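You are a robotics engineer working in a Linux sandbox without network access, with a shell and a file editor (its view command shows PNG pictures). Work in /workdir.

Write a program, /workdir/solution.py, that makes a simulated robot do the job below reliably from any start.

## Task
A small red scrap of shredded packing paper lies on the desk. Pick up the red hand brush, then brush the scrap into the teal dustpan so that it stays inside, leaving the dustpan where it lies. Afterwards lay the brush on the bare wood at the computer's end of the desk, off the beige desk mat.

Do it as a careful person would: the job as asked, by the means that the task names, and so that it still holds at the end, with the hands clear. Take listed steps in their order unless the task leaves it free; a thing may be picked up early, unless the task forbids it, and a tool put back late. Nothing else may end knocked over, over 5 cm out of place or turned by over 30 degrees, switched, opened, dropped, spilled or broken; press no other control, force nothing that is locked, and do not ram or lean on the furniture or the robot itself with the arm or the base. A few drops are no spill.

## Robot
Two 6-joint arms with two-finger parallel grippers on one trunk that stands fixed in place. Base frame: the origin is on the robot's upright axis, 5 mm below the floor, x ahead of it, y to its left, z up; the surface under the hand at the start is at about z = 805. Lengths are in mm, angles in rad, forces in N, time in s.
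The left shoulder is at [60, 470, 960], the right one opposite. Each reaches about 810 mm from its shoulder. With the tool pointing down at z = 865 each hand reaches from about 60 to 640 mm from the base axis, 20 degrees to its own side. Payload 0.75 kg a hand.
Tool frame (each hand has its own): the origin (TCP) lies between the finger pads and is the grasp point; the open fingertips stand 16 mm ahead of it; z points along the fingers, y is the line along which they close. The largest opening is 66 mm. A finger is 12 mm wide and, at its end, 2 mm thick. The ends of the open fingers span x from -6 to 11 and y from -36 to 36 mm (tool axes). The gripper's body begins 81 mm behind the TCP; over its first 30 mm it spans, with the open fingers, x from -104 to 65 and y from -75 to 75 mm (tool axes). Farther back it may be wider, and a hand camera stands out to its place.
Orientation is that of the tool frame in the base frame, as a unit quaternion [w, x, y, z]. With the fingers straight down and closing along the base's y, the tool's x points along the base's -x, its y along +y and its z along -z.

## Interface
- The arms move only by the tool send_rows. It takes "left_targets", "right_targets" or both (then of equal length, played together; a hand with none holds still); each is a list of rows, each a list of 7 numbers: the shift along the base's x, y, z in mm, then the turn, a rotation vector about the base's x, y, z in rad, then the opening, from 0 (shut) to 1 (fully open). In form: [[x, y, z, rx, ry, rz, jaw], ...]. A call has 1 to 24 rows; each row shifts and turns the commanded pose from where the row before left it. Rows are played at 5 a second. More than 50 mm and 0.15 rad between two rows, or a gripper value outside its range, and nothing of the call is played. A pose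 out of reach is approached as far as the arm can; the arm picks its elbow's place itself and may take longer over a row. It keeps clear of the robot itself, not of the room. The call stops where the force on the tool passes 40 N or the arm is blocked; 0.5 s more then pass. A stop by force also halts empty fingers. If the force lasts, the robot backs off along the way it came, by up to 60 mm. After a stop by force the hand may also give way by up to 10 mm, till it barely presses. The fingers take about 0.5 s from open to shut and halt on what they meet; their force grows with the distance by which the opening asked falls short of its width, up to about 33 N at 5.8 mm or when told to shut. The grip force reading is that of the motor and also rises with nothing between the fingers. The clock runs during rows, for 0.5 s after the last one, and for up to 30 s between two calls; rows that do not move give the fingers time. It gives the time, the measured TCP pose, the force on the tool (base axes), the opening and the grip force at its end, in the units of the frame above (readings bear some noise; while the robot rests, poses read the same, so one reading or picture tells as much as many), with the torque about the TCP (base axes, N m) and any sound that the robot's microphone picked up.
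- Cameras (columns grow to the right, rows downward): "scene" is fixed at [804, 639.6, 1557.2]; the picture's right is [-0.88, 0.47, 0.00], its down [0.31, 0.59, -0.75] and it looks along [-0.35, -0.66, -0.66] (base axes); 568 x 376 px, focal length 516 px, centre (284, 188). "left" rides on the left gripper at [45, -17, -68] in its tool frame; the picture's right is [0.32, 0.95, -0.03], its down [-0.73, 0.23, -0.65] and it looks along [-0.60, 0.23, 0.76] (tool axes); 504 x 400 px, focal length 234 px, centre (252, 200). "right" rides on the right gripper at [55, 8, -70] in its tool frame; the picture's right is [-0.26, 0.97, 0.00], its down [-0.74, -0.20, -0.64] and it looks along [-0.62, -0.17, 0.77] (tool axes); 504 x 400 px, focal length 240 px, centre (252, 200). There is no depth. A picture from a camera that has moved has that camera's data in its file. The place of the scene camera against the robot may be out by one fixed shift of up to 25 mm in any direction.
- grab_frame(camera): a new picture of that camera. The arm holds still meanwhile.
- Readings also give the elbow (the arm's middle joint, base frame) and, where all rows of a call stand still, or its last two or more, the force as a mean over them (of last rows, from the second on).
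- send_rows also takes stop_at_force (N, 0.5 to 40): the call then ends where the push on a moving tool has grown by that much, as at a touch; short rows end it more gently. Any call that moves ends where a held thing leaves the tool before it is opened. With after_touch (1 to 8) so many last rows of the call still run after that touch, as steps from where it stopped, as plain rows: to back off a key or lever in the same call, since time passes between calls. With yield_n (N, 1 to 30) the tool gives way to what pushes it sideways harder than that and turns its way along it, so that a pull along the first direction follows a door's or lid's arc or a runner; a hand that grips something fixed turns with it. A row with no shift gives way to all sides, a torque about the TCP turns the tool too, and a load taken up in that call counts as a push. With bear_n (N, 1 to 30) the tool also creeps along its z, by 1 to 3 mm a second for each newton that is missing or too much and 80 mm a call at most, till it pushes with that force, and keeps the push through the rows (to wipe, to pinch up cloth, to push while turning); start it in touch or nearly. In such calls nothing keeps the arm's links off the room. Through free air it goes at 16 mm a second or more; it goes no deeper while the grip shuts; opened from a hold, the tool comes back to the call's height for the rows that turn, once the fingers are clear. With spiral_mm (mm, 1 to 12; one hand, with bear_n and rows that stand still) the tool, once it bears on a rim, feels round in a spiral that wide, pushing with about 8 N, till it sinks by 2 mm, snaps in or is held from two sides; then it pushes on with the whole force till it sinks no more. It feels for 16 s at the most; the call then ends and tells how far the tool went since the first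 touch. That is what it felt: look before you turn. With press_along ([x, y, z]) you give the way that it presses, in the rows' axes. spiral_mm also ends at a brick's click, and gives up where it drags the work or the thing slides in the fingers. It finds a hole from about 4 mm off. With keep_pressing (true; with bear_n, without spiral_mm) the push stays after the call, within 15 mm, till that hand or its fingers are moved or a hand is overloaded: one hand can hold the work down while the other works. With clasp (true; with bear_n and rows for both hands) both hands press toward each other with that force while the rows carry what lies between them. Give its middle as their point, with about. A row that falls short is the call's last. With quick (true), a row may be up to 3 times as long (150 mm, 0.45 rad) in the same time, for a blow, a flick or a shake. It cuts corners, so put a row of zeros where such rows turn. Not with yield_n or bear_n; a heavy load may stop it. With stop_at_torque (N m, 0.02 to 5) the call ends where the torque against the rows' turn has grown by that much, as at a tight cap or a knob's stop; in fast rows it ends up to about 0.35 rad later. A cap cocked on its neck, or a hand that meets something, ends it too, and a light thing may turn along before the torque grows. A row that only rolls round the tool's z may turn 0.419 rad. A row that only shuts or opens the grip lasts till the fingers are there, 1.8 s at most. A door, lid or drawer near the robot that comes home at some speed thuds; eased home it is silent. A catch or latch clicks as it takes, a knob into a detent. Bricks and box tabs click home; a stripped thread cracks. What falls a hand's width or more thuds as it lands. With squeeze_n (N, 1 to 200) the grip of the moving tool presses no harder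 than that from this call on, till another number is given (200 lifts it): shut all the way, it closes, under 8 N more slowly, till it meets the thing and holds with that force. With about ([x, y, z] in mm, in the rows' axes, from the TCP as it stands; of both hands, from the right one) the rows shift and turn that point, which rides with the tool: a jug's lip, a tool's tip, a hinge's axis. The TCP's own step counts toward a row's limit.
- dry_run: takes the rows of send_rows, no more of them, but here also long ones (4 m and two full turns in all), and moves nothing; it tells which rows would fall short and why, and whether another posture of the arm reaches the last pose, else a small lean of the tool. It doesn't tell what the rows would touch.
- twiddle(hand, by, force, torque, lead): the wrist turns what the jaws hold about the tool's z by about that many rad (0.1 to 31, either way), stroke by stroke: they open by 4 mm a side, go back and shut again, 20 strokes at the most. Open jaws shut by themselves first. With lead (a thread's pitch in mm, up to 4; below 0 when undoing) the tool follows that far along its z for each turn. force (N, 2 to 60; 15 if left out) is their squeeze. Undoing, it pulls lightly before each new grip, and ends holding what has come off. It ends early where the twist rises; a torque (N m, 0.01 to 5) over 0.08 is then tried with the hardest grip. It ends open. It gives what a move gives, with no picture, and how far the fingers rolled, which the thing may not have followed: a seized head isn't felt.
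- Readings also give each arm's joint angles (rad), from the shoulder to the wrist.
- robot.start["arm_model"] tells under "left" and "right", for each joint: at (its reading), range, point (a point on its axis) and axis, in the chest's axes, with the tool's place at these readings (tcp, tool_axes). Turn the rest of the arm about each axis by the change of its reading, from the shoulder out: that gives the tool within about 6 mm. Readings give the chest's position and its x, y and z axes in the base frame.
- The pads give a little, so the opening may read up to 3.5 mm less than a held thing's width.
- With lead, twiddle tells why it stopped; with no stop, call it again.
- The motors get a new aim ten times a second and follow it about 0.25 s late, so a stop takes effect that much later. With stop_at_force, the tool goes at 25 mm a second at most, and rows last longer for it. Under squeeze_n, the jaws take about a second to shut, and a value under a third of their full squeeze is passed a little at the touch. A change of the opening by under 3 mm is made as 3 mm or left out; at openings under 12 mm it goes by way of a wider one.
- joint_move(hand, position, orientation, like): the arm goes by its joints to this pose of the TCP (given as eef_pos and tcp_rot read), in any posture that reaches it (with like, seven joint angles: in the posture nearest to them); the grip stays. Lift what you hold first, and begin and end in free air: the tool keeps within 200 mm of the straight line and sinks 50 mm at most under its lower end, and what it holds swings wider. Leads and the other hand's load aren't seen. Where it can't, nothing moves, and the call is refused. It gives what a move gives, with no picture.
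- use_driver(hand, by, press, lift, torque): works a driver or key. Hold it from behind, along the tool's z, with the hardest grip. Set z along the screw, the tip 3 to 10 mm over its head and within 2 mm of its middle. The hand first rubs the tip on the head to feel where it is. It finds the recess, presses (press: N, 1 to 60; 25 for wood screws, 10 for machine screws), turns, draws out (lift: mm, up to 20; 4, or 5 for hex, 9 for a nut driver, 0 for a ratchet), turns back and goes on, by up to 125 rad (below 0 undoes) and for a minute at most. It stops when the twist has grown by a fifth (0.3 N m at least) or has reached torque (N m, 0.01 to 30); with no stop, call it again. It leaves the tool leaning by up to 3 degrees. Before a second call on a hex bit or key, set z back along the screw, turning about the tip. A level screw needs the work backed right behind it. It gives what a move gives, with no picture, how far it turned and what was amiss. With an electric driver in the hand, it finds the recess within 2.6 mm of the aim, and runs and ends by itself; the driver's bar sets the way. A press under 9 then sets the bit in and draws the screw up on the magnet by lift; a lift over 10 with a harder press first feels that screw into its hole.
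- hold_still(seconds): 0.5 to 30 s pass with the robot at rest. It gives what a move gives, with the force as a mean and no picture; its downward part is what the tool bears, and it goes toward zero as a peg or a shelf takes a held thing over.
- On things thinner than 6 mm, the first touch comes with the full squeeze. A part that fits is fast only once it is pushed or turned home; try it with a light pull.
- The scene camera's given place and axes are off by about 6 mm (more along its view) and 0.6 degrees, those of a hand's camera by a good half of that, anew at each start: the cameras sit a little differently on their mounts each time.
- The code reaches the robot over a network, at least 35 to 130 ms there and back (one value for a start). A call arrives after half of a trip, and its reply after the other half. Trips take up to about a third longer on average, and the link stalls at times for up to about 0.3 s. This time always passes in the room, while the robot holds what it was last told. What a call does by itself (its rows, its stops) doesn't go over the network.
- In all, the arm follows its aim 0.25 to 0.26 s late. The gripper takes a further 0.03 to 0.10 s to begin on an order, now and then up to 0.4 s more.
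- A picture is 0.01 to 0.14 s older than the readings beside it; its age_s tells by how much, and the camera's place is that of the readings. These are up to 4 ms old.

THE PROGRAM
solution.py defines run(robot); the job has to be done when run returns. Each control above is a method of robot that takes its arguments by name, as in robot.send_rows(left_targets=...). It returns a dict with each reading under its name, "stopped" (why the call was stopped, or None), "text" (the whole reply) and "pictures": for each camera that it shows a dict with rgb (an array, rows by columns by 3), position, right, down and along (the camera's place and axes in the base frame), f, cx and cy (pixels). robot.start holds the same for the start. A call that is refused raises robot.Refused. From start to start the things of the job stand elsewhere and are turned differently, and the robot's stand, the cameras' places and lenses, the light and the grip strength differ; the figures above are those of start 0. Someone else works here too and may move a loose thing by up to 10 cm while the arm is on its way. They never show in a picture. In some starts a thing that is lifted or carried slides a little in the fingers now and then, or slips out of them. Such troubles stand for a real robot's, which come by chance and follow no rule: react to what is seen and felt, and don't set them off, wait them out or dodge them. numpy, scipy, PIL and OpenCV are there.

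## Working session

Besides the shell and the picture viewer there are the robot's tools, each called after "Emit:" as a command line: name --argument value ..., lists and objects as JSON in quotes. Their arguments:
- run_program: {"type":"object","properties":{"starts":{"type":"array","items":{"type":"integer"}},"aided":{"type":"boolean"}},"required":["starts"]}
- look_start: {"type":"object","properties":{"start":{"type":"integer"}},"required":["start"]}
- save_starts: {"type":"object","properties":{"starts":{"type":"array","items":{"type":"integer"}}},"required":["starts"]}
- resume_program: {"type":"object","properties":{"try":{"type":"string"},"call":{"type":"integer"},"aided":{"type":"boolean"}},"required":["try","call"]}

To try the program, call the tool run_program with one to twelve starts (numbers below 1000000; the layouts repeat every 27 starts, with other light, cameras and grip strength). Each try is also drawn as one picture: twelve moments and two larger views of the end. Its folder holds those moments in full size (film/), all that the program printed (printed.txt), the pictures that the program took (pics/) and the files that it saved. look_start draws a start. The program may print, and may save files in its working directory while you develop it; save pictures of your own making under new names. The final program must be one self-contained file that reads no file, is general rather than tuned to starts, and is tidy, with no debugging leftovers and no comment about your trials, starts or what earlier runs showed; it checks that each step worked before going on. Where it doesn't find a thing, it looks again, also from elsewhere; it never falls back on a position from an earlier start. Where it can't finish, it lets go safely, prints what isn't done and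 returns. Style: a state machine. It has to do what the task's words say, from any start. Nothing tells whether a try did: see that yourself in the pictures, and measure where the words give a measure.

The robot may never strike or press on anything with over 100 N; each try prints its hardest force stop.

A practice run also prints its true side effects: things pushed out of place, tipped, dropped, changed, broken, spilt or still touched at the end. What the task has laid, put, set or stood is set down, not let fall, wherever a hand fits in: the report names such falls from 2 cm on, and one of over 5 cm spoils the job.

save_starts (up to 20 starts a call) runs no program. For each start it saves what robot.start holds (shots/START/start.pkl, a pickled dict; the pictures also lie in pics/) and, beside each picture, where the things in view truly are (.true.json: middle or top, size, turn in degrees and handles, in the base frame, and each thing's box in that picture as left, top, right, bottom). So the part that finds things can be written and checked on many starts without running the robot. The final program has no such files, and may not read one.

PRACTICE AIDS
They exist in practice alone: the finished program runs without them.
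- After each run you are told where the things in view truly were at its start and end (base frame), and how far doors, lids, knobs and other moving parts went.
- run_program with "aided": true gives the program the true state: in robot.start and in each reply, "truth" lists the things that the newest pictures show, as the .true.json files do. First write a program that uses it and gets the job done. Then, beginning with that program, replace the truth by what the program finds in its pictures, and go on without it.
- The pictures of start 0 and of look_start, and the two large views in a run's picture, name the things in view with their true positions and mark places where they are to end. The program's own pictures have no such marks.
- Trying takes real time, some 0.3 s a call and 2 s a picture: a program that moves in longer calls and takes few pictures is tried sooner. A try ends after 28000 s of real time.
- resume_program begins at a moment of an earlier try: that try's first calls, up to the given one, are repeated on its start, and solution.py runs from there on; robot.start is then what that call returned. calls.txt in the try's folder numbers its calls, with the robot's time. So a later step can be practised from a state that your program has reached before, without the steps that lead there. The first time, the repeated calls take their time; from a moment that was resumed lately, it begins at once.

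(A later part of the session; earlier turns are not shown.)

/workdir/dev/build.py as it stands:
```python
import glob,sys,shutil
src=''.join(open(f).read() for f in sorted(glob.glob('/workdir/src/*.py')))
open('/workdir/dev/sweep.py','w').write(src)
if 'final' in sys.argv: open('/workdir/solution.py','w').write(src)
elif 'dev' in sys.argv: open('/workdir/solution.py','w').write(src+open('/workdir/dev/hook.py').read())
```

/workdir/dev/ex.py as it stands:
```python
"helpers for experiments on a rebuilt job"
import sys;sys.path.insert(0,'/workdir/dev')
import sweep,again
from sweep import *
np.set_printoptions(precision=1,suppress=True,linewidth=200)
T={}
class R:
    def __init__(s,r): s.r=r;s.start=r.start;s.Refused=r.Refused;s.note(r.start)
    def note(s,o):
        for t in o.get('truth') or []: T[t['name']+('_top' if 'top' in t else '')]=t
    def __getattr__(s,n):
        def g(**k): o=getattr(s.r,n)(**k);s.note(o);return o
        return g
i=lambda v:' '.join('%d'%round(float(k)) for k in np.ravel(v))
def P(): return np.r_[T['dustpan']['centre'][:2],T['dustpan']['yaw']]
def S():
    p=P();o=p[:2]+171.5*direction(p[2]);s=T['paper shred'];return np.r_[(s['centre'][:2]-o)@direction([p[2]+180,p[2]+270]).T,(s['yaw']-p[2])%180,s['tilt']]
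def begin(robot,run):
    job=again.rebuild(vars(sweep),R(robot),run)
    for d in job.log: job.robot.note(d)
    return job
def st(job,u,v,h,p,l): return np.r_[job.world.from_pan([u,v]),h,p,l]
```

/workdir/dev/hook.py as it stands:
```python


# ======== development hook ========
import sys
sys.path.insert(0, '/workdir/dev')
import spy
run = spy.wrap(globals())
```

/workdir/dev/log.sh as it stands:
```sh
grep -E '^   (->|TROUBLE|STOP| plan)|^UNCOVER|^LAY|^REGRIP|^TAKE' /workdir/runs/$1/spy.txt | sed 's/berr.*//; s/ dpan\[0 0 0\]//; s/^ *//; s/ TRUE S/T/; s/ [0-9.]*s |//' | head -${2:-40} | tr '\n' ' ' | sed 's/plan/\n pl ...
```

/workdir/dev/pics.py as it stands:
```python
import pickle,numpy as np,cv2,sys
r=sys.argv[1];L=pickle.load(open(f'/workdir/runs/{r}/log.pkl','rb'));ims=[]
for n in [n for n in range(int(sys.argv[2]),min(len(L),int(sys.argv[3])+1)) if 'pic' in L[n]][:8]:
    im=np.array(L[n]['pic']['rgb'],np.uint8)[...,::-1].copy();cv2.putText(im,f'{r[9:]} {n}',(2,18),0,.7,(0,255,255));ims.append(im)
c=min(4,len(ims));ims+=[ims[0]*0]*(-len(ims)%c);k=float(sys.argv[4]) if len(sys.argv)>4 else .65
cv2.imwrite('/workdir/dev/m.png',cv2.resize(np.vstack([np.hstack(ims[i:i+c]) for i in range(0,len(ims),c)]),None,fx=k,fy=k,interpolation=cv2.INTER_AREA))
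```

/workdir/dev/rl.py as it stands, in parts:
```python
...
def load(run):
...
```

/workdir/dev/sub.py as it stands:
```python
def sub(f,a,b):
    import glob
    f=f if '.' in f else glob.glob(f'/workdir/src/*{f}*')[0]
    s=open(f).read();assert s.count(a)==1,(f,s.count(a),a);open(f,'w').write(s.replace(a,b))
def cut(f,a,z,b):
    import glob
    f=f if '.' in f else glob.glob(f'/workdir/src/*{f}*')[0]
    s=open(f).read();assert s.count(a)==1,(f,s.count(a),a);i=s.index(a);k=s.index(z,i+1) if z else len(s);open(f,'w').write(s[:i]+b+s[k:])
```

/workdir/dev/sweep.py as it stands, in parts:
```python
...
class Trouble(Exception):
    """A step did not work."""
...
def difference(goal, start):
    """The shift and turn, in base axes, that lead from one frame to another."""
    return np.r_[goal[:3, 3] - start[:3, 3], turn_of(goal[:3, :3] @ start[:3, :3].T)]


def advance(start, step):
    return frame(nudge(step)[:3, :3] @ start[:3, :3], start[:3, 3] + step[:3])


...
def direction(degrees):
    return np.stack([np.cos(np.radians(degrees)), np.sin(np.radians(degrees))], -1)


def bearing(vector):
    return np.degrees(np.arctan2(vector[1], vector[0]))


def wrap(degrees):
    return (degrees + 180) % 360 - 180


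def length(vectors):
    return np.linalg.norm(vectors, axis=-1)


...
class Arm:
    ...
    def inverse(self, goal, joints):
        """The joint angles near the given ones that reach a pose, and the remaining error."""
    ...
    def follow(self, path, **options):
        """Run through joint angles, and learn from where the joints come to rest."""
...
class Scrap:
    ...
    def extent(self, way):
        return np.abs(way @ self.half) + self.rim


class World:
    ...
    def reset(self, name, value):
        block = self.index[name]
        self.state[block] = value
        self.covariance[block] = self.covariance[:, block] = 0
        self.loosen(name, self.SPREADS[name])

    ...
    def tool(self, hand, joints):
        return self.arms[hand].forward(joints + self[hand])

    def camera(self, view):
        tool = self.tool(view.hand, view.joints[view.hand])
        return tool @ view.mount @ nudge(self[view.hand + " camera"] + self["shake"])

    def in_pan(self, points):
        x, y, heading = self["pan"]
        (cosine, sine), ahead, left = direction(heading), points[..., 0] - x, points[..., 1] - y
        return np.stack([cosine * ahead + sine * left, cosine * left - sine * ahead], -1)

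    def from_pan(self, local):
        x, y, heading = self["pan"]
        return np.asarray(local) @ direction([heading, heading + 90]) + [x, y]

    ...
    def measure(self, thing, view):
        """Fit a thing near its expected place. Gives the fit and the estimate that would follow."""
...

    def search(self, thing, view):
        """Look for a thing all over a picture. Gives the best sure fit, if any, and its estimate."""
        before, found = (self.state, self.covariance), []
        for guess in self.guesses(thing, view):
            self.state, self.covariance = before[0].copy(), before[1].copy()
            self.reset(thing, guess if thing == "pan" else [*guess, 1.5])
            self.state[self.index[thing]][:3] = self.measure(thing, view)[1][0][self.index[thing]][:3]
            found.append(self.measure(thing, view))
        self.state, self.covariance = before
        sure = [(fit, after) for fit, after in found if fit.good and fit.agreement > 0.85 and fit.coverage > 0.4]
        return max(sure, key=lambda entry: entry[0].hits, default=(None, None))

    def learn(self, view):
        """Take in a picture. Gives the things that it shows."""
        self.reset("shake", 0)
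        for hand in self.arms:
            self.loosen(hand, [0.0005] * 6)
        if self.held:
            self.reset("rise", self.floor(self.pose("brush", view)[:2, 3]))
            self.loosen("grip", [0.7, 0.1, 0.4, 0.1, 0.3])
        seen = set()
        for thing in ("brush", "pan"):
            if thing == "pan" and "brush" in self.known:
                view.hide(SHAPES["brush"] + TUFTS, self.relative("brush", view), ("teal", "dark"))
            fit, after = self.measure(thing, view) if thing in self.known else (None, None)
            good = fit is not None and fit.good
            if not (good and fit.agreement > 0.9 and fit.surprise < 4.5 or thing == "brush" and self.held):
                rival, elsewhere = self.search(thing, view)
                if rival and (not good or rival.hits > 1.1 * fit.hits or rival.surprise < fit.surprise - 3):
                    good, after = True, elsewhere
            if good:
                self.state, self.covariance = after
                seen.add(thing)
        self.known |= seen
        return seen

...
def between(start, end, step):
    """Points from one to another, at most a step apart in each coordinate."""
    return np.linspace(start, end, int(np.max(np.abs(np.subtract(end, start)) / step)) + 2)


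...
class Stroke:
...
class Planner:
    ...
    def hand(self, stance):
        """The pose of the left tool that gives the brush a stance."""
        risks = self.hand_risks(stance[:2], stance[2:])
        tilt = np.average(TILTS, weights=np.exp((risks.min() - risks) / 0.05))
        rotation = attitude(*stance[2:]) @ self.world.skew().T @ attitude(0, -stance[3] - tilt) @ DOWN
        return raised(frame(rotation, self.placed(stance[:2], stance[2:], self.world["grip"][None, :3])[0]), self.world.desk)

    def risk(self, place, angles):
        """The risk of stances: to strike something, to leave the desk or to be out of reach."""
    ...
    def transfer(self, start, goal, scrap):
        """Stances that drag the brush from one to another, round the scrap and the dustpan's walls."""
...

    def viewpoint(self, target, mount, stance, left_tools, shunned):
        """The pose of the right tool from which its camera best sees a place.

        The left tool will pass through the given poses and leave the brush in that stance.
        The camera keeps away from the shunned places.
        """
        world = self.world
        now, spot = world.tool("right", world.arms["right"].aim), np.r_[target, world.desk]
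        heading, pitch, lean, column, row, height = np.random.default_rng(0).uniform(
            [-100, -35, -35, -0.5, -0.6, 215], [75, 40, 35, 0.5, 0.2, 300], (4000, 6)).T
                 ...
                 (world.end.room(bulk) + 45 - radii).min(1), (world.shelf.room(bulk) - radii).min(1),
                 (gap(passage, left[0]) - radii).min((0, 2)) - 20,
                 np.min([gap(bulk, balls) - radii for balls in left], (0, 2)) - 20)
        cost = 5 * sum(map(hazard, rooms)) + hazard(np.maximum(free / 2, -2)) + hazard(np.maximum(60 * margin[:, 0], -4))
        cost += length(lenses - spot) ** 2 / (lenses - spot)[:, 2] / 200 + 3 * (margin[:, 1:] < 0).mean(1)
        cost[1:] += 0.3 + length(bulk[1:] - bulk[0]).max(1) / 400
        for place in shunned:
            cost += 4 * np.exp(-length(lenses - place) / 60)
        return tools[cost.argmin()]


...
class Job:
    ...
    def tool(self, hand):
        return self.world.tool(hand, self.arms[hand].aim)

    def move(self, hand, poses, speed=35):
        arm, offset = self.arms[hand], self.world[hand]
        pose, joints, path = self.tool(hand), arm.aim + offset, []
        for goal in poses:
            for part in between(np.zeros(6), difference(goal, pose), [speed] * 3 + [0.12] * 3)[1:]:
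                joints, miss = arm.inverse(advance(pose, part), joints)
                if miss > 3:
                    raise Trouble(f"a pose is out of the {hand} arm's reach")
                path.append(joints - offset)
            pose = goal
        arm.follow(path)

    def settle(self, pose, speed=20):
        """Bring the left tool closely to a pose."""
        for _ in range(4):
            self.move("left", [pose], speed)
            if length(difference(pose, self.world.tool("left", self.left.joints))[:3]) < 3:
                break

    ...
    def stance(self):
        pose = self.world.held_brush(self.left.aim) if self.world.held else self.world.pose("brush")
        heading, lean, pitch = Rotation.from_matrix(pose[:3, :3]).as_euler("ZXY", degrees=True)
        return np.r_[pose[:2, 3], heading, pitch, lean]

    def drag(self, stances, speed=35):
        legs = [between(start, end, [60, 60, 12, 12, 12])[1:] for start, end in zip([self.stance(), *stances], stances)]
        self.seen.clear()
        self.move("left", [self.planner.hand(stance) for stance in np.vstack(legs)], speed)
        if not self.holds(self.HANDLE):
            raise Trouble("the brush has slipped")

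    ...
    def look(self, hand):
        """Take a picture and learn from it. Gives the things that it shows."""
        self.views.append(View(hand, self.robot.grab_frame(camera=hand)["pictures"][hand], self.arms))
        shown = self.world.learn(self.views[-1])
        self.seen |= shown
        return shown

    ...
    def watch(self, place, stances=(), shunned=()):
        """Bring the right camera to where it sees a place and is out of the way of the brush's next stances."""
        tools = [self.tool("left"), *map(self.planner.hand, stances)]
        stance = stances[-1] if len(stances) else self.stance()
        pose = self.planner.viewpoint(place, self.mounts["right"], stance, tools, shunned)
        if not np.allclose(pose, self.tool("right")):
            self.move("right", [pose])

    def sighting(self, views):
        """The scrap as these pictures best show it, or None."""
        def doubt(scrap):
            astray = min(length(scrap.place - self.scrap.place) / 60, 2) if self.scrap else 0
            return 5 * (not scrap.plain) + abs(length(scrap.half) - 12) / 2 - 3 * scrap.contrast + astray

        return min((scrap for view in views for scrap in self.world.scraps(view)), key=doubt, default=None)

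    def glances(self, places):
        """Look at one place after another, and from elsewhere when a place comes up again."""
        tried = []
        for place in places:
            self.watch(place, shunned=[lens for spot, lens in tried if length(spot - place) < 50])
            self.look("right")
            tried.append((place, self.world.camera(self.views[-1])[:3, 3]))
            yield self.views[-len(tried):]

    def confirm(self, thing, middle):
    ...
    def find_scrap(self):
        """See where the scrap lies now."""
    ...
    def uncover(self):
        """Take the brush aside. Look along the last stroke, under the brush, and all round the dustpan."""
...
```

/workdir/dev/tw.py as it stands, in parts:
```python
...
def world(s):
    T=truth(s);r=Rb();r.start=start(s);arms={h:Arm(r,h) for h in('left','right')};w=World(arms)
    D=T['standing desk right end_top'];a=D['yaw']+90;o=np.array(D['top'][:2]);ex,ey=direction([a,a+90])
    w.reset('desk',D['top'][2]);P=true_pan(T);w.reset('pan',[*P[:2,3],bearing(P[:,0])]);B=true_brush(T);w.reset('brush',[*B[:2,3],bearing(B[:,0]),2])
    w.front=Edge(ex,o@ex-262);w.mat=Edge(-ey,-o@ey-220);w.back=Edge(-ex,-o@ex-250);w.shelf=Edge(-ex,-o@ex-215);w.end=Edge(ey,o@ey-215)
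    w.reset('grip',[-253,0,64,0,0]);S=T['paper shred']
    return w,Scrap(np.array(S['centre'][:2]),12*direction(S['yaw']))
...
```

Emit:
run_program --starts '[56,70,78,67]' --aided true

```text
start 56: the program ran to its end; ended at 219 s after 100 calls; force stops 0; side effects: none; picture: runs/032_start56/film.png
truly, at the start (base frame, mm): hand brush middle [471.0, 200.0, 837.0], turned -90.0 degrees; paper shred middle [333.0, -1.0, 796.0], turned 36.0 degrees; dustpan top [574.0, -95.0, 800.0], turned -1.0 degrees; standing desk right end top [559.0, -61.0, 795.0], turned -90.0 degrees; desk standing height button middle [291.0, -191.0, 732.0], slid to -0.0 (shut 0.0, open 2.0); dustpan middle [536.0, -94.0, 827.0], turned -1.0 degrees; computer glass door middle [552.0, -450.0, 920.0], turned to 0.0 degrees (shut 0.0, open 100.0); mouse middle [623.0, 320.0, 818.0], turned -102.0 degrees
truly, at the end (base frame, mm): hand brush middle [572.0, 79.0, 834.0], turned 0.0 degrees; paper shred middle [615.0, -147.0, 801.0], turned 110.0 degrees; dustpan top [574.0, -95.0, 800.0], turned -1.0 degrees; standing desk right end top [559.0, -61.0, 795.0], turned -90.0 degrees; dustpan middle [536.0, -94.0, 827.0], turned -1.0 degrees; computer glass door middle [552.0, -450.0, 920.0], turned to 0.0 degrees (shut 0.0, open 100.0); mouse middle [623.0, 320.0, 818.0], turned -102.0 degrees; mini radio tuning dial middle [860.0, 133.0, 1006.0], turned to 0.0 degrees (shut 0.0, open 270.0); mini radio power button middle [868.0, 122.0, 972.0], slid to -0.0 (shut 0.0, open 2.0); monitor power button middle [849.0, 237.0, 1007.0], slid to -0.0 (shut 0.0, open 2.0); desk keyboard second control key middle [614.0, 467.0, 825.0], slid to -0.0 (shut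 0.0, open 4.0); spare keyboard middle [842.0, 287.0, 885.0], turned -90.0 degrees; mini radio middle [901.0, 156.0, 991.0], turned -90.0 degrees
truly, parts that move: desk standing height button slides from 0 (shut) to 2 (open) mm: -0 at the start, -0 to -0 on the way, -0 at the end; computer glass door turns from 0 (shut) to 100 (open) degrees: 0 at the start, 0 to 0 on the way, 0 at the end; monitor power button slides from 0 (shut) to 2 (open) mm: -0 at the start, -0 to -0 on the way, -0 at the end; desk keyboard function key slides from 0 (shut) to 4 (open) mm: -0 at the start, -0 to -0 on the way, -0 at the end; mini radio tuning dial turns from 0 (shut) to 270 (open) degrees: 0 at the start, 0 to 0 on the way, 0 at the end; desk keyboard second alt key slides from 0 (shut) to 4 (open) mm: -0 at the start, -0 to -0 on the way, -0 at the end; desk keyboard period key slides from 0 (shut) to 4 (open) mm: -0 at the start, -0 to -0 on the way, -0 at the end; desk keyboard second control key slides from 0 (shut) to 4 (open) mm: -0 at the start, -0 to -0 on the way, -0 at the end
Trouble in sweep: a pose is out of the right arm's reach
strokes 7 troubles 1 t 218.2
   -> S[92 53]  TRUE S[92 52 a111 t0] dpan[0 0 0] berr[-1 1 z0 y-0.4]

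start 70: the program ran to its end; ended at 248 s after 128 calls; force stops 0; side effects: dustpan was pushed out of place; picture: runs/032_start70/film.png
truly, at the start (base frame, mm): hand brush middle [416.0, 133.0, 847.0], turned -93.0 degrees; paper shred middle [329.0, 21.0, 807.0], turned 57.0 degrees; dustpan top [541.0, -218.0, 811.0], turned 0.0 degrees; standing desk right end top [493.0, -132.0, 806.0], turned -93.0 degrees; dustpan middle [503.0, -218.0, 837.0], turned 0.0 degrees; mouse middle [573.0, 246.0, 829.0], turned -105.0 degrees; computer glass door middle [469.0, -520.0, 931.0], turned to 0.0 degrees (shut 0.0, open 100.0); desk keyboard second control key middle [571.0, 393.0, 835.0], slid to -0.0 (shut 0.0, open 4.0); desk keyboard menu key middle [571.0, 417.0, 835.0], slid to -0.0 (shut 0.0, open 4.0); desk keyboard second shift key middle [590.0, 407.0, 835.0], slid to -0.0 (shut 0.0, open 4.0)
truly, at the end (base frame, mm): hand brush middle [483.0, -21.0, 845.0], turned -2.0 degrees; paper shred middle [491.0, -292.0, 812.0], turned 151.0 degrees; dustpan top [456.0, -230.0, 811.0], turned -7.0 degrees; standing desk right end top [493.0, -132.0, 806.0], turned -93.0 degrees; dustpan middle [418.0, -225.0, 838.0], turned -7.0 degrees; computer glass door middle [469.0, -520.0, 931.0], turned to 0.0 degrees (shut 0.0, open 100.0); mouse middle [573.0, 246.0, 829.0], turned -105.0 degrees; mini radio tuning dial middle [802.0, 49.0, 1017.0], turned to 0.0 degrees (shut 0.0, open 270.0); mini radio power button middle [810.0, 38.0, 983.0], slid to -0.0 (shut 0.0, open 2.0)
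truly, parts that move: computer glass door turns from 0 (shut) to 100 (open) degrees: 0 at the start, 0 to 0 on the way, 0 at the end; desk keyboard second control key slides from 0 (shut) to 4 (open) mm: -0 at the start, -0 to -0 on the way, -0 at the end; desk keyboard menu key slides from 0 (shut) to 4 (open) mm: -0 at the start, -0 to -0 on the way, -0 at the end; desk keyboard second shift key slides from 0 (shut) to 4 (open) mm: -0 at the start, -0 to -0 on the way, -0 at the end; desk keyboard slash key slides from 0 (shut) to 4 (open) mm: -0 at the start, -0 to -0 on the way, -0 at the end; mini radio tuning dial turns from 0 (shut) to 270 (open) degrees: 0 at the start, 0 to 0 on the way, 0 at the end; mini radio power button slides from 0 (shut) to 2 (open) mm: -0 at the start, -0 to -0 on the way, -0 at the end; desk keyboard semicolon key slides from 0 (shut) to 4 (open) mm: -0 at the start, -0 to -0 on the way, -0 at the end
strokes 8 troubles 0 t 247.7
   -> S[92 57]  TRUE S[91 58 a158 t0] dpan[-85 -7 -7] berr[-1 -1 z-1 y-0.8]

start 78: the program ran to its end; ended at 271 s after 156 calls; force stops 0; side effects: dustpan was pushed out of place; picture: runs/032_start78/film.png
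truly, at the start (base frame, mm): hand brush middle [450.0, 258.0, 838.0], turned -88.0 degrees; paper shred middle [407.0, 94.0, 797.0], turned -122.0 degrees; dustpan top [575.0, -52.0, 801.0], turned -2.0 degrees; standing desk right end top [550.0, 2.0, 796.0], turned -88.0 degrees; desk sitting height button middle [288.0, -112.0, 733.0], slid to -0.0 (shut 0.0, open 2.0); desk standing height button middle [289.0, -141.0, 733.0], slid to -0.0 (shut 0.0, open 2.0); dustpan middle [537.0, -51.0, 827.0], turned -2.0 degrees; computer glass door middle [561.0, -388.0, 921.0], turned to 0.0 degrees (shut 0.0, open 100.0); mouse middle [597.0, 385.0, 819.0], turned -100.0 degrees
truly, at the end (base frame, mm): hand brush middle [503.0, 181.0, 828.0], turned 13.0 degrees; paper shred middle [618.0, -141.0, 798.0], turned -59.0 degrees; dustpan top [497.0, -53.0, 801.0], turned -12.0 degrees; standing desk right end top [550.0, 2.0, 796.0], turned -88.0 degrees; dustpan middle [460.0, -45.0, 828.0], turned -12.0 degrees; computer glass door middle [561.0, -388.0, 921.0], turned to 0.0 degrees (shut 0.0, open 100.0); mouse middle [597.0, 385.0, 819.0], turned -100.0 degrees; mouse scroll wheel middle [625.0, 373.0, 826.0], turned to -0.0 degrees (shut 0.0, open 360.0); keycap box middle [877.0, 20.0, 850.0], turned -75.0 degrees; mini radio tuning dial middle [843.0, 209.0, 1007.0], turned to 0.0 degrees (shut 0.0, open 270.0)
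truly, parts that move: desk sitting height button slides from 0 (shut) to 2 (open) mm: -0 at the start, -0 to -0 on the way, -0 at the end; desk standing height button slides from 0 (shut) to 2 (open) mm: -0 at the start, -0 to -0 on the way, -0 at the end; computer glass door turns from 0 (shut) to 100 (open) degrees: 0 at the start, 0 to 0 on the way, 0 at the end; desk keyboard second control key slides from 0 (shut) to 4 (open) mm: -0 at the start, -0 to -0 on the way, -0 at the end; desk keyboard second shift key slides from 0 (shut) to 4 (open) mm: -0 at the start, -0 to -0 on the way, -0 at the end; desk keyboard enter key slides from 0 (shut) to 4 (open) mm: -0 at the start, -0 to -0 on the way, -0 at the end; desk keyboard backslash key slides from 0 (shut) to 4 (open) mm: -0 at the start, -0 to -0 on the way, -0 at the end; mini radio tuning dial turns from 0 (shut) to 270 (open) degrees: 0 at the start, 0 to 0 on the way, 0 at the end
Trouble in find_scrap: the pan is not where it should be
Trouble in find_scrap: the pan is not where it should be
Trouble in find_scrap: the pan is not where it should be
Trouble in find_scrap: the pan is not where it should be
Trouble in find_scrap: the pan is not where it should be
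Trouble in find_scrap: the pan is not where it should be
Trouble in find_scrap: the pan is not where it should be
Trouble in find_scrap: the pan is not where it should be
Trouble in lay_down: the pan is not where it should be
Not done: the scrap is not in the dustpan.
Not done: the brush has not been seen to lie on the bare wood.
strokes 4 troubles 9 t 270.7
LET_GO @152 t265

start 67: the program ran to its end; ended at 315 s after 154 calls; force stops 0; side effects: dustpan was pushed out of place; picture: runs/032_start67/film.png
truly, at the start (base frame, mm): hand brush middle [449.0, 126.0, 832.0], turned -95.0 degrees; paper shred middle [325.0, -43.0, 792.0], turned -66.0 degrees; dustpan top [543.0, -228.0, 795.0], turned -10.0 degrees; standing desk right end top [517.0, -142.0, 790.0], turned -95.0 degrees; dustpan middle [506.0, -221.0, 822.0], turned -10.0 degrees; computer glass door middle [481.0, -529.0, 916.0], turned to 0.0 degrees (shut 0.0, open 100.0); mouse middle [610.0, 233.0, 813.0], turned -107.0 degrees; desk keyboard second control key middle [613.0, 380.0, 820.0], slid to -0.0 (shut 0.0, open 4.0)
truly, at the end (base frame, mm): hand brush middle [500.0, -40.0, 829.0], turned -13.0 degrees; paper shred middle [556.0, -270.0, 796.0], turned -142.0 degrees; dustpan top [500.0, -286.0, 796.0], turned -4.0 degrees; standing desk right end top [517.0, -142.0, 791.0], turned -95.0 degrees; dustpan middle [462.0, -283.0, 822.0], turned -4.0 degrees; computer glass door middle [481.0, -529.0, 916.0], turned to 0.0 degrees (shut 0.0, open 100.0); mouse middle [610.0, 233.0, 813.0], turned -107.0 degrees; keycap box middle [850.0, -153.0, 845.0], turned -93.0 degrees; mini radio tuning dial middle [833.0, 29.0, 1001.0], turned to 0.0 degrees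 (shut 0.0, open 270.0); computer middle [707.0, -569.0, 900.0], turned -95.0 degrees; elephant plush middle [778.0, -541.0, 1227.0]
truly, parts that move: computer glass door turns from 0 (shut) to 100 (open) degrees: 0 at the start, 0 to 0 on the way, 0 at the end; desk keyboard second control key slides from 0 (shut) to 4 (open) mm: -0 at the start, -0 to -0 on the way, -0 at the end; desk keyboard menu key slides from 0 (shut) to 4 (open) mm: -0 at the start, -0 to -0 on the way, -0 at the end; desk keyboard second shift key slides from 0 (shut) to 4 (open) mm: -0 at the start, -0 to -0 on the way, -0 at the end; desk keyboard enter key slides from 0 (shut) to 4 (open) mm: -0 at the start, -0 to -0 on the way, -0 at the end; desk keyboard function key slides from 0 (shut) to 4 (open) mm: -0 at the start, -0 to -0 on the way, -0 at the end; desk keyboard backslash key slides from 0 (shut) to 4 (open) mm: -0 at the start, -0 to -0 on the way, -0 at the end; desk keyboard slash key slides from 0 (shut) to 4 (open) mm: -0 at the start, -0 to -0 on the way, -0 at the end
strokes 10 troubles 0 t 315.1
   -> S[77 -20]  TRUE S[79 -20 a42 t0] dpan[-44 -62 6] berr[-5 -2 z0 y-0.2]
```

```bash
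cd /workdir; for s in 56 70 78 67; do echo == $s; sh dev/log.sh 032_start$s 30 | tail -n +2; done
```

```text
== 56
 plan 11.8 phi88 h-39 p10 a-16 ->[300 -178] +4 -> S[298 -173] T[300 -172 a41 t0]  
 plan 9.5 phi88 h-86 p4 a-28 ->[180 -178] +3 -> S[176 -176] T[178 -175 a95 t0]  
 plan 8.1 phi0 h-4 p12 a0 ->[-75 -160] +2 TROUBLE a pose is out of the right arm's reach T[178 -175 a95 t0]  -> S[177 -176] T[178 -175 a95 t0]  -> S[178 -176] T[178 -175 a95 t0]  
 plan 9.2 phi15 h-22 p12 a0 ->[-75 -146] +2 -> S[-77 -143] T[-75 -143 a68 t0]  
 plan 6.2 phi-66 h-34 p14 a-13 ->[-48 15] +1 -> S[-49 14] T[-61 -106 a59 t0]  UNCOVER @66 t146 -> S[-62 -104] T[-61 -106 a58 t0]  
 plan 4.9 phi-88 h-23 p14 a-13 ->[-16 15] +1 -> S[-10 25] T[-10 23 a55 t0]  
 plan 1.9 phi-100 h-71 p6 a-21 ->[115 45] +0 -> S[92 53] T[92 52 a111 t0]  LAY_DOWN @86 t197 -> S[92 53] T[92 52 a111 t0]  

== 70
 plan 13.8 phi66 h-80 p4 a-28 ->[95 -178] +3 -> S[86 -190] T[89 -190 a102 t0]  
 plan 10.9 phi0 h-20 p12 a0 ->[-30 -146] +2 -> S[-33 -150] T[-29 -151 a94 t0]  
 plan 8.2 phi-55 h-40 p14 a-13 ->[-16 15] +1 -> S[-23 -117] T[-19 -115 a91 t0]  
 plan 9.3 phi-15 h-68 p12 a0 ->[-30 -45] +2 -> S[-34 -40] T[-32 -42 a105 t0]  
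 plan 5.5 phi-66 h-41 p14 a-13 ->[-16 15] +1 -> S[-13 3] T[-12 1 a107 t0]  
 plan 2.7 phi-100 h-61 p10 a-16 ->[115 45] +0 -> S[-8 3] T[-7 5 a98 t0]  
 plan 3.2 phi-88 h-72 p14 a-13 ->[115 45] +0 -> S[0 6] T[-3 6 a90 t0] dpan[-85 -7 -7]  
 plan 2.9 phi-100 h-67 p6 a-21 ->[115 45] +0 -> S[92 57] T[91 58 a158 t0] dpan[-85 -7 -7]  LAY_DOWN @111 t213 -> S[92 57] T[91 58 a158 t0] dpan[-85 -7 -7]  

== 78
 plan 9.9 phi88 h-53 p4 a-28 ->[255 -178] +3 -> S[250 -184] T[250 -184 a67 t0]  
 plan 8.7 phi0 h-3 p12 a0 ->[-16 -178] +2 -> S[-16 -178] T[-15 -179 a88 t0]  
 plan 6.5 phi-15 h-67 p12 a0 ->[-48 15] +1 -> S[-51 26] T[-15 -179 a88 t0]  
 plan 2.3 phi-100 h-67 p6 a-21 ->[115 70] +0 TROUBLE the pan is not where it should be T[-2 61 a134 t4] dpan[-77 6 -10]  -> S[114 70] T[-2 61 a134 t4] dpan[-77 6 -10]  TROUBLE the pan is not where it should be 

== 67
 plan 14.1 phi88 h-88 p4 a-28 ->[180 -178] +3 -> S[168 -175] T[168 -172 a102 t0]  
 plan 12.3 phi0 h-14 p12 a0 ->[-30 -160] +2 -> S[-29 -156] T[-27 -156 a84 t0]  
 plan 9.9 phi-55 h-49 p17 a-11 ->[-16 -15] +1 -> S[-17 -14] T[-25 -121 a78 t0]  UNCOVER @59 t110 -> S[-37 -140] T[-25 -121 a78 t0]  
 plan 9.5 phi-66 h-43 p17 a-11 ->[-16 -15] +1 -> S[-16 -15] T[-24 -122 a84 t0]  UNCOVER @77 t151 -> S[-27 -123] T[-24 -122 a84 t0]  
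 plan 10.5 phi-55 h-76 p17 a-11 ->[95 70] +0 -> S[-19 -115] T[-17 -115 a80 t0]  
 plan 11.8 phi-55 h-80 p17 a-11 ->[95 45] +0 -> S[-1 -117] T[-2 -119 a90 t0] dpan[-30 -44 -2]  
 plan 22.4 phi-88 h-48 p10 a-16 ->[115 45] +0 -> S[-2 -119] T[-2 -119 a90 t0] dpan[-30 -44 -2]  
 plan 26.9 phi-88 h-48 p10 a-16 ->[115 45] +0 -> S[-32 -108] T[-29 -107 a82 t0] dpan[-44 -62 6]  
 plan 7.4 phi-15 h-64 p12 a0 ->[-48 -45] +1 -> S[-50 -48] T[-49 -49 a29 t0] dpan[-44 -62 6]  
 plan 4.7 phi-100 h-59 p17 a-11 ->[95 15] +0 -> S[78 -19] T[79 -20 a42 t0] dpan[-44 -62 6]  LAY_DOWN @137 t289 -> S[77 -20] T[79 -20 a42 t0] dpan[-44 -62 6]  
```

```bash
cd /workdir/dev
awk '/^SWEEP/{n++} n>=4' ../runs/032_start78/spy.txt | grep pic | head -9 | cut -c1-120; python pics.py 032_start78 62 80 .6
```

```text
    pic 58 r bp b(125 0.99 1.4) p(151 0.96 1.5)
    pic 63 r b b(129 0.96 2.1) p(2 0.03 1.0) sc[93 85 L26 c0.55 d394]
    pic 64 r b b(136 0.97 1.2) p(5 0.07 2.2) sc[94 85 L25 c0.55 d394]
    pic 66 r b b(141 0.85 1.8) p(26 0.31 2.6) sc[94 83 L25 c0.55 d385]
    pic 68 r b b(119 0.98 1.3) p(11 0.11 1.1) sc[95 84 L27 c0.42 d479]
    pic 70 r b b(141 0.92 0.7) p(23 0.53 0.4) sc[94 83 L26 c0.44 d447]
    pic 73 r b b(134 0.99 0.7) p(7 0.09 4.5) sc[93 85 L25 c0.56 d394]
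    pic 74 r b b(138 0.98 0.6) p(9 0.12 5.0) sc[93 85 L25 c0.59 d395]
    pic 76 r b b(129 0.84 1.4) p(26 0.31 3.1) sc[93 83 L25 c0.51 d385]
```

View /workdir/dev/m.png

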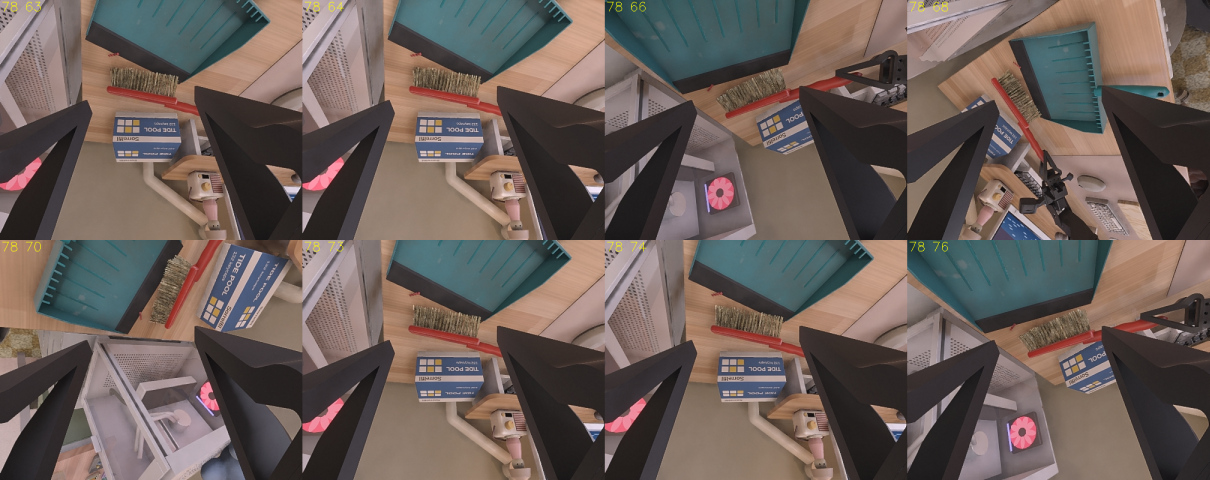

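```bash
cd /workdir/dev && python - <<'E'
from sub import *
cut('world','    def search(','    def learn(','''    def search(self, thing, view):
        """Look for a thing all over a picture. Gives the best sure fit, if any, and its estimate."""
        before, block, found = (self.state, self.covariance), self.index[thing], []
        last, guesses = self[thing][:3], self.guesses(thing, view)
        if guesses and thing in self.known:
            guesses += [last + [*70 * direction(way), 0] for way in range(0, 360, 60)] + [last]
        for guess in guesses:
            self.state, self.covariance = before[0].copy(), before[1].copy()
            self.reset(thing, guess if thing == "pan" else [*guess, 1.5])
            self[thing][:3] = self.measure(thing, view)[1][0][block][:3]
            fit, after = self.measure(thing, view)
            move = after[0][block][:3] - last
            near = thing in self.known and length(move[:2]) < 130 and abs(wrap(move[2])) < 35
            pinned = fit.hits >= 55 and np.diag(after[1])[block].max() < 5 ** 2
            if fit.good and fit.agreement > 0.85 and (fit.coverage > 0.4 or near and pinned):
                found.append((fit, after))
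        self.state, self.covariance = before
        return max(found, key=lambda entry: entry[0].hits, default=(None, None))

''')
cut('job','    def move(','    def settle(','''    def joint_path(self, hand, poses, speed=35):
        """The joint angles, row by row, that lead a tool through poses, or None where they are out of reach."""
        arm, offset = self.arms[hand], self.world[hand]
        pose, joints, path = self.tool(hand), arm.aim + offset, []
        for goal in poses:
            for part in between(np.zeros(6), difference(goal, pose), [speed] * 3 + [0.12] * 3)[1:]:
                joints, miss = arm.inverse(advance(pose, part), joints)
                if miss > 3:
                    return None
                path.append(joints - offset)
            pose = goal
        return path

    def move(self, hand, poses, speed=35):
        path = self.joint_path(hand, poses, speed)
        if not path:
            raise Trouble(f"a pose is out of the {hand} arm's reach")
        self.arms[hand].follow(path)

''')
cut('job','        pose = self.planner.viewpoint(','    def sighting(','''        for pose in self.planner.viewpoints(place, self.mounts["right"], stance, tools, shunned):
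            if np.allclose(pose, self.tool("right")):
                return False
            if self.joint_path("right", [pose]):
                self.move("right", [pose])
                return True
        raise Trouble("the right arm reaches no viewpoint")

''')
sub('job','''out of the way of the brush's next stances."""''','''out of the way of the brush's next stances.

        Tells whether the camera has moved.
        """''')
sub('job','''            self.watch(place, shunned=[lens for spot, lens in tried if length(spot - place) < 50])
            self.look("right")
            tried.append((place, self.world.camera(self.views[-1])[:3, 3]))
            yield self.views[-len(tried):]
''','''            if self.watch(place, shunned=[lens for spot, lens in tried if length(spot - place) < 50]) or not tried:
                self.look("right")
                tried.append((place, self.world.camera(self.views[-1])[:3, 3]))
                yield self.views[-len(tried):]
''')
sub('plan','''    def viewpoint(self, target, mount, stance, left_tools, shunned):
        """The pose of the right tool from which its camera best sees a place.''','''    def viewpoints(self, target, mount, stance, left_tools, shunned):
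        """Poses of the right tool from which its camera sees a place, the best first.''')
sub('plan',"return tools[cost.argmin()]","return tools[cost.argsort()[:30]]")
E
python build.py; OMP_NUM_THREADS=1 python data.py 032; python - <<'E'
import pickle
from sweep import *
print([(n,w['pan'].round().astype(int).tolist()) for _,n,w,*_ in pickle.load(open('data/032_start78.pkl','rb')) if 56<n<72])
E
grep -A1 -E '^APPROACH' ../runs/032_start56/spy.txt | tail -2; sed -n '74,79p' ../runs/032_start56/calls.txt
cat > ../solution.py <<'E'
import sys;sys.path.insert(0,'/workdir/dev')
from ex import *
import pickle,traceback
def run(robot):
  try:
    j=begin(robot,'032_start56');rng=np.random.default_rng(2);out=[];w=j.world;pl=j.planner
    j.scrap=Scrap(w.from_pan([-10,23]),np.zeros(2))
    def find():
        if j.find_scrap()==j.uncover: j.uncover()
    def stroke(tg,h,p,a,l,sp,run=24):
        s=j.scrap.place;tg=w.from_pan(tg);way=(tg-s)/length(tg-s);side=np.sign(wrap(bearing(way)-h));t=s-a*direction(h)
        A=np.r_[t-way*(run+j.scrap.extent(way)),h,p,-side*l];B=np.r_[t+tg-s-10*way,A[2:]];W=np.r_[B[:2]-way*40,h,p,side*22]
        if max(pl.risk(k[:2],k[2:]) for k in(A,B,W))>2.5: return
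        path=pl.transfer(j.stance(),A,j.scrap)[::-2][::-1]+[np.r_[A[:3],1,0]];j.watch(tg,path+[A,B,W]);j.drag(path);j.drag([A]);p0=w['pan'].copy()
        j.move('left',[pl.hand(B)],sp);j.drag([W]);j.stroke=Stroke(s,tg,0,A,B);j.scrap=Scrap(tg,j.scrap.half);find()
        return p0
    find();n=0
    while len(out)<70 and n<3000:
        n+=1;u,v=w.in_pan(j.scrap.place)
        if u>2 or u>-20 and rng.random()<.4 or abs(v-35)>40:
            stroke([-36,np.clip(35,v-45,v+45)],rng.uniform(-80,-10),8,-17,22,18);continue
        sp=rng.choice([14,28,48]);l=rng.choice([0,12,25,38]);p,a=[(6,-18),(10,-14),(14,-11)][rng.integers(3)];h=rng.uniform(-78,-45);sl=rng.uniform(-20,35)
        phi=wrap(w['pan'][2]+sl-h);vt=v+(26-u)*np.tan(np.radians(sl))
        if not 75<-phi<115 or not 0<vt<75: continue
        a0=(bearing(j.scrap.half)-w['pan'][2])%180;p0=stroke([26,vt],h,p,a,l,sp,24+(u>-15)*12)
        if p0 is None: continue
        out.append((sp,l,p,h-wrap(p0[2]-180),-phi,u,a0,w.in_pan(j.scrap.place)[0],(bearing(j.scrap.half)-w['pan'][2])%180,length(w['pan'][:2]-p0[:2]),len(out)))
        pickle.dump(out,open('res.pkl','wb'))
  except Exception: print(traceback.format_exc()[-300:])
  print(len(out),w.in_pan(j.scrap.place))
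E
```

```text
[(58, [711, -59, -182]), (63, [628, -83, -192]), (64, [628, -83, -192]), (66, [627, -83, -192]), (68, [628, -82, -192]), (70, [628, -82, -192])]
APPROACH @79 t181
    plan 1.9 2.6s | phi-100 h-71 p6 a-21 ->[115 45] +0
74 172.7 s send_rows
75 174.4 s send_rows
76 177.0 s send_rows
77 179.6 s send_rows
78 181.2 s send_rows
79 181.2 s grab_frame
```

```bash
cd /workdir; cat solution.py; ls dev runs src; wc -l src/*
```

```text
import sys;sys.path.insert(0,'/workdir/dev')
from ex import *
import pickle,traceback
def run(robot):
  try:
    j=begin(robot,'032_start56');rng=np.random.default_rng(2);out=[];w=j.world;pl=j.planner
    j.scrap=Scrap(w.from_pan([-10,23]),np.zeros(2))
    def find():
        if j.find_scrap()==j.uncover: j.uncover()
    def stroke(tg,h,p,a,l,sp,run=24):
        s=j.scrap.place;tg=w.from_pan(tg);way=(tg-s)/length(tg-s);side=np.sign(wrap(bearing(way)-h));t=s-a*direction(h)
        A=np.r_[t-way*(run+j.scrap.extent(way)),h,p,-side*l];B=np.r_[t+tg-s-10*way,A[2:]];W=np.r_[B[:2]-way*40,h,p,side*22]
        if max(pl.risk(k[:2],k[2:]) for k in(A,B,W))>2.5: return
        path=pl.transfer(j.stance(),A,j.scrap)[::-2][::-1]+[np.r_[A[:3],1,0]];j.watch(tg,path+[A,B,W]);j.drag(path);j.drag([A]);p0=w['pan'].copy()
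        j.move('left',[pl.hand(B)],sp);j.drag([W]);j.stroke=Stroke(s,tg,0,A,B);j.scrap=Scrap(tg,j.scrap.half);find()
        return p0
    find();n=0
    while len(out)<70 and n<3000:
        n+=1;u,v=w.in_pan(j.scrap.place)
        if u>2 or u>-20 and rng.random()<.4 or abs(v-35)>40:
            stroke([-36,np.clip(35,v-45,v+45)],rng.uniform(-80,-10),8,-17,22,18);continue
        sp=rng.choice([14,28,48]);l=rng.choice([0,12,25,38]);p,a=[(6,-18),(10,-14),(14,-11)][rng.integers(3)];h=rng.uniform(-78,-45);sl=rng.uniform(-20,35)
        phi=wrap(w['pan'][2]+sl-h);vt=v+(26-u)*np.tan(np.radians(sl))
        if not 75<-phi<115 or not 0<vt<75: continue
        a0=(bearing(j.scrap.half)-w['pan'][2])%180;p0=stroke([26,vt],h,p,a,l,sp,24+(u>-15)*12)
        if p0 is None: continue
        out.append((sp,l,p,h-wrap(p0[2]-180),-phi,u,a0,w.in_pan(j.scrap.place)[0],(bearing(j.scrap.half)-w['pan'][2])%180,length(w['pan'][:2]-p0[:2]),len(out)))
        pickle.dump(out,open('res.pkl','wb'))
  except Exception: print(traceback.format_exc()[-300:])
  print(len(out),w.in_pan(j.scrap.place))
dev:
__pycache__
again.py
build.py
cal.py
crops.pkl
crops.py
data
data.py
e1.py
e10.py
e11.py
e12.py
e13.py
e14.py
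e15.py
e16.py
e2.py
e3.py
e4.py
e5.py
e6.py
e7.py
e8.py
e9.py
ex.py
hook.py
kin.py
lag.py
lay.py
log.sh
m.png
m1.png
m2.png
mont.py
paths.py
pics.py
rect.py
res.py
rl.py
shape.py
spy.py
sub.py
sweep.py
truth.py
tw.py
vlib.py
wlib.py
xlib.py
ylib.py
zlib_.py

runs:
003_start1
004_start0
005_start0
005_start1
006_start0
007_start0
008_start0
009_start0
010_start0
011_start0
011_start16
011_start25
011_start3
012_start16
013_start16
014_start16
015_start16
016_start0
017_start7
018_start0
019_start0
019_start16
020_start16
021_start16
021_start25
022_start1
022_start15
023_start0
023_start1
023_start11
023_start16
023_start2
023_start8
024_start8
025_start8
026_start8
027_start16
028_start16
029_start16
030_start16
031_start56
031_start58
031_start59
031_start60
031_start65
031_start66
031_start70
031_start78
032_start56
032_start67
032_start70
032_start78

src:
00_head.py
10_arm.py
20_view.py
30_world.py
40_plan.py
50_job.py
   88 src/00_head.py
   90 src/10_arm.py
  159 src/20_view.py
  299 src/30_world.py
  285 src/40_plan.py
  410 src/50_job.py
 1331 total
```

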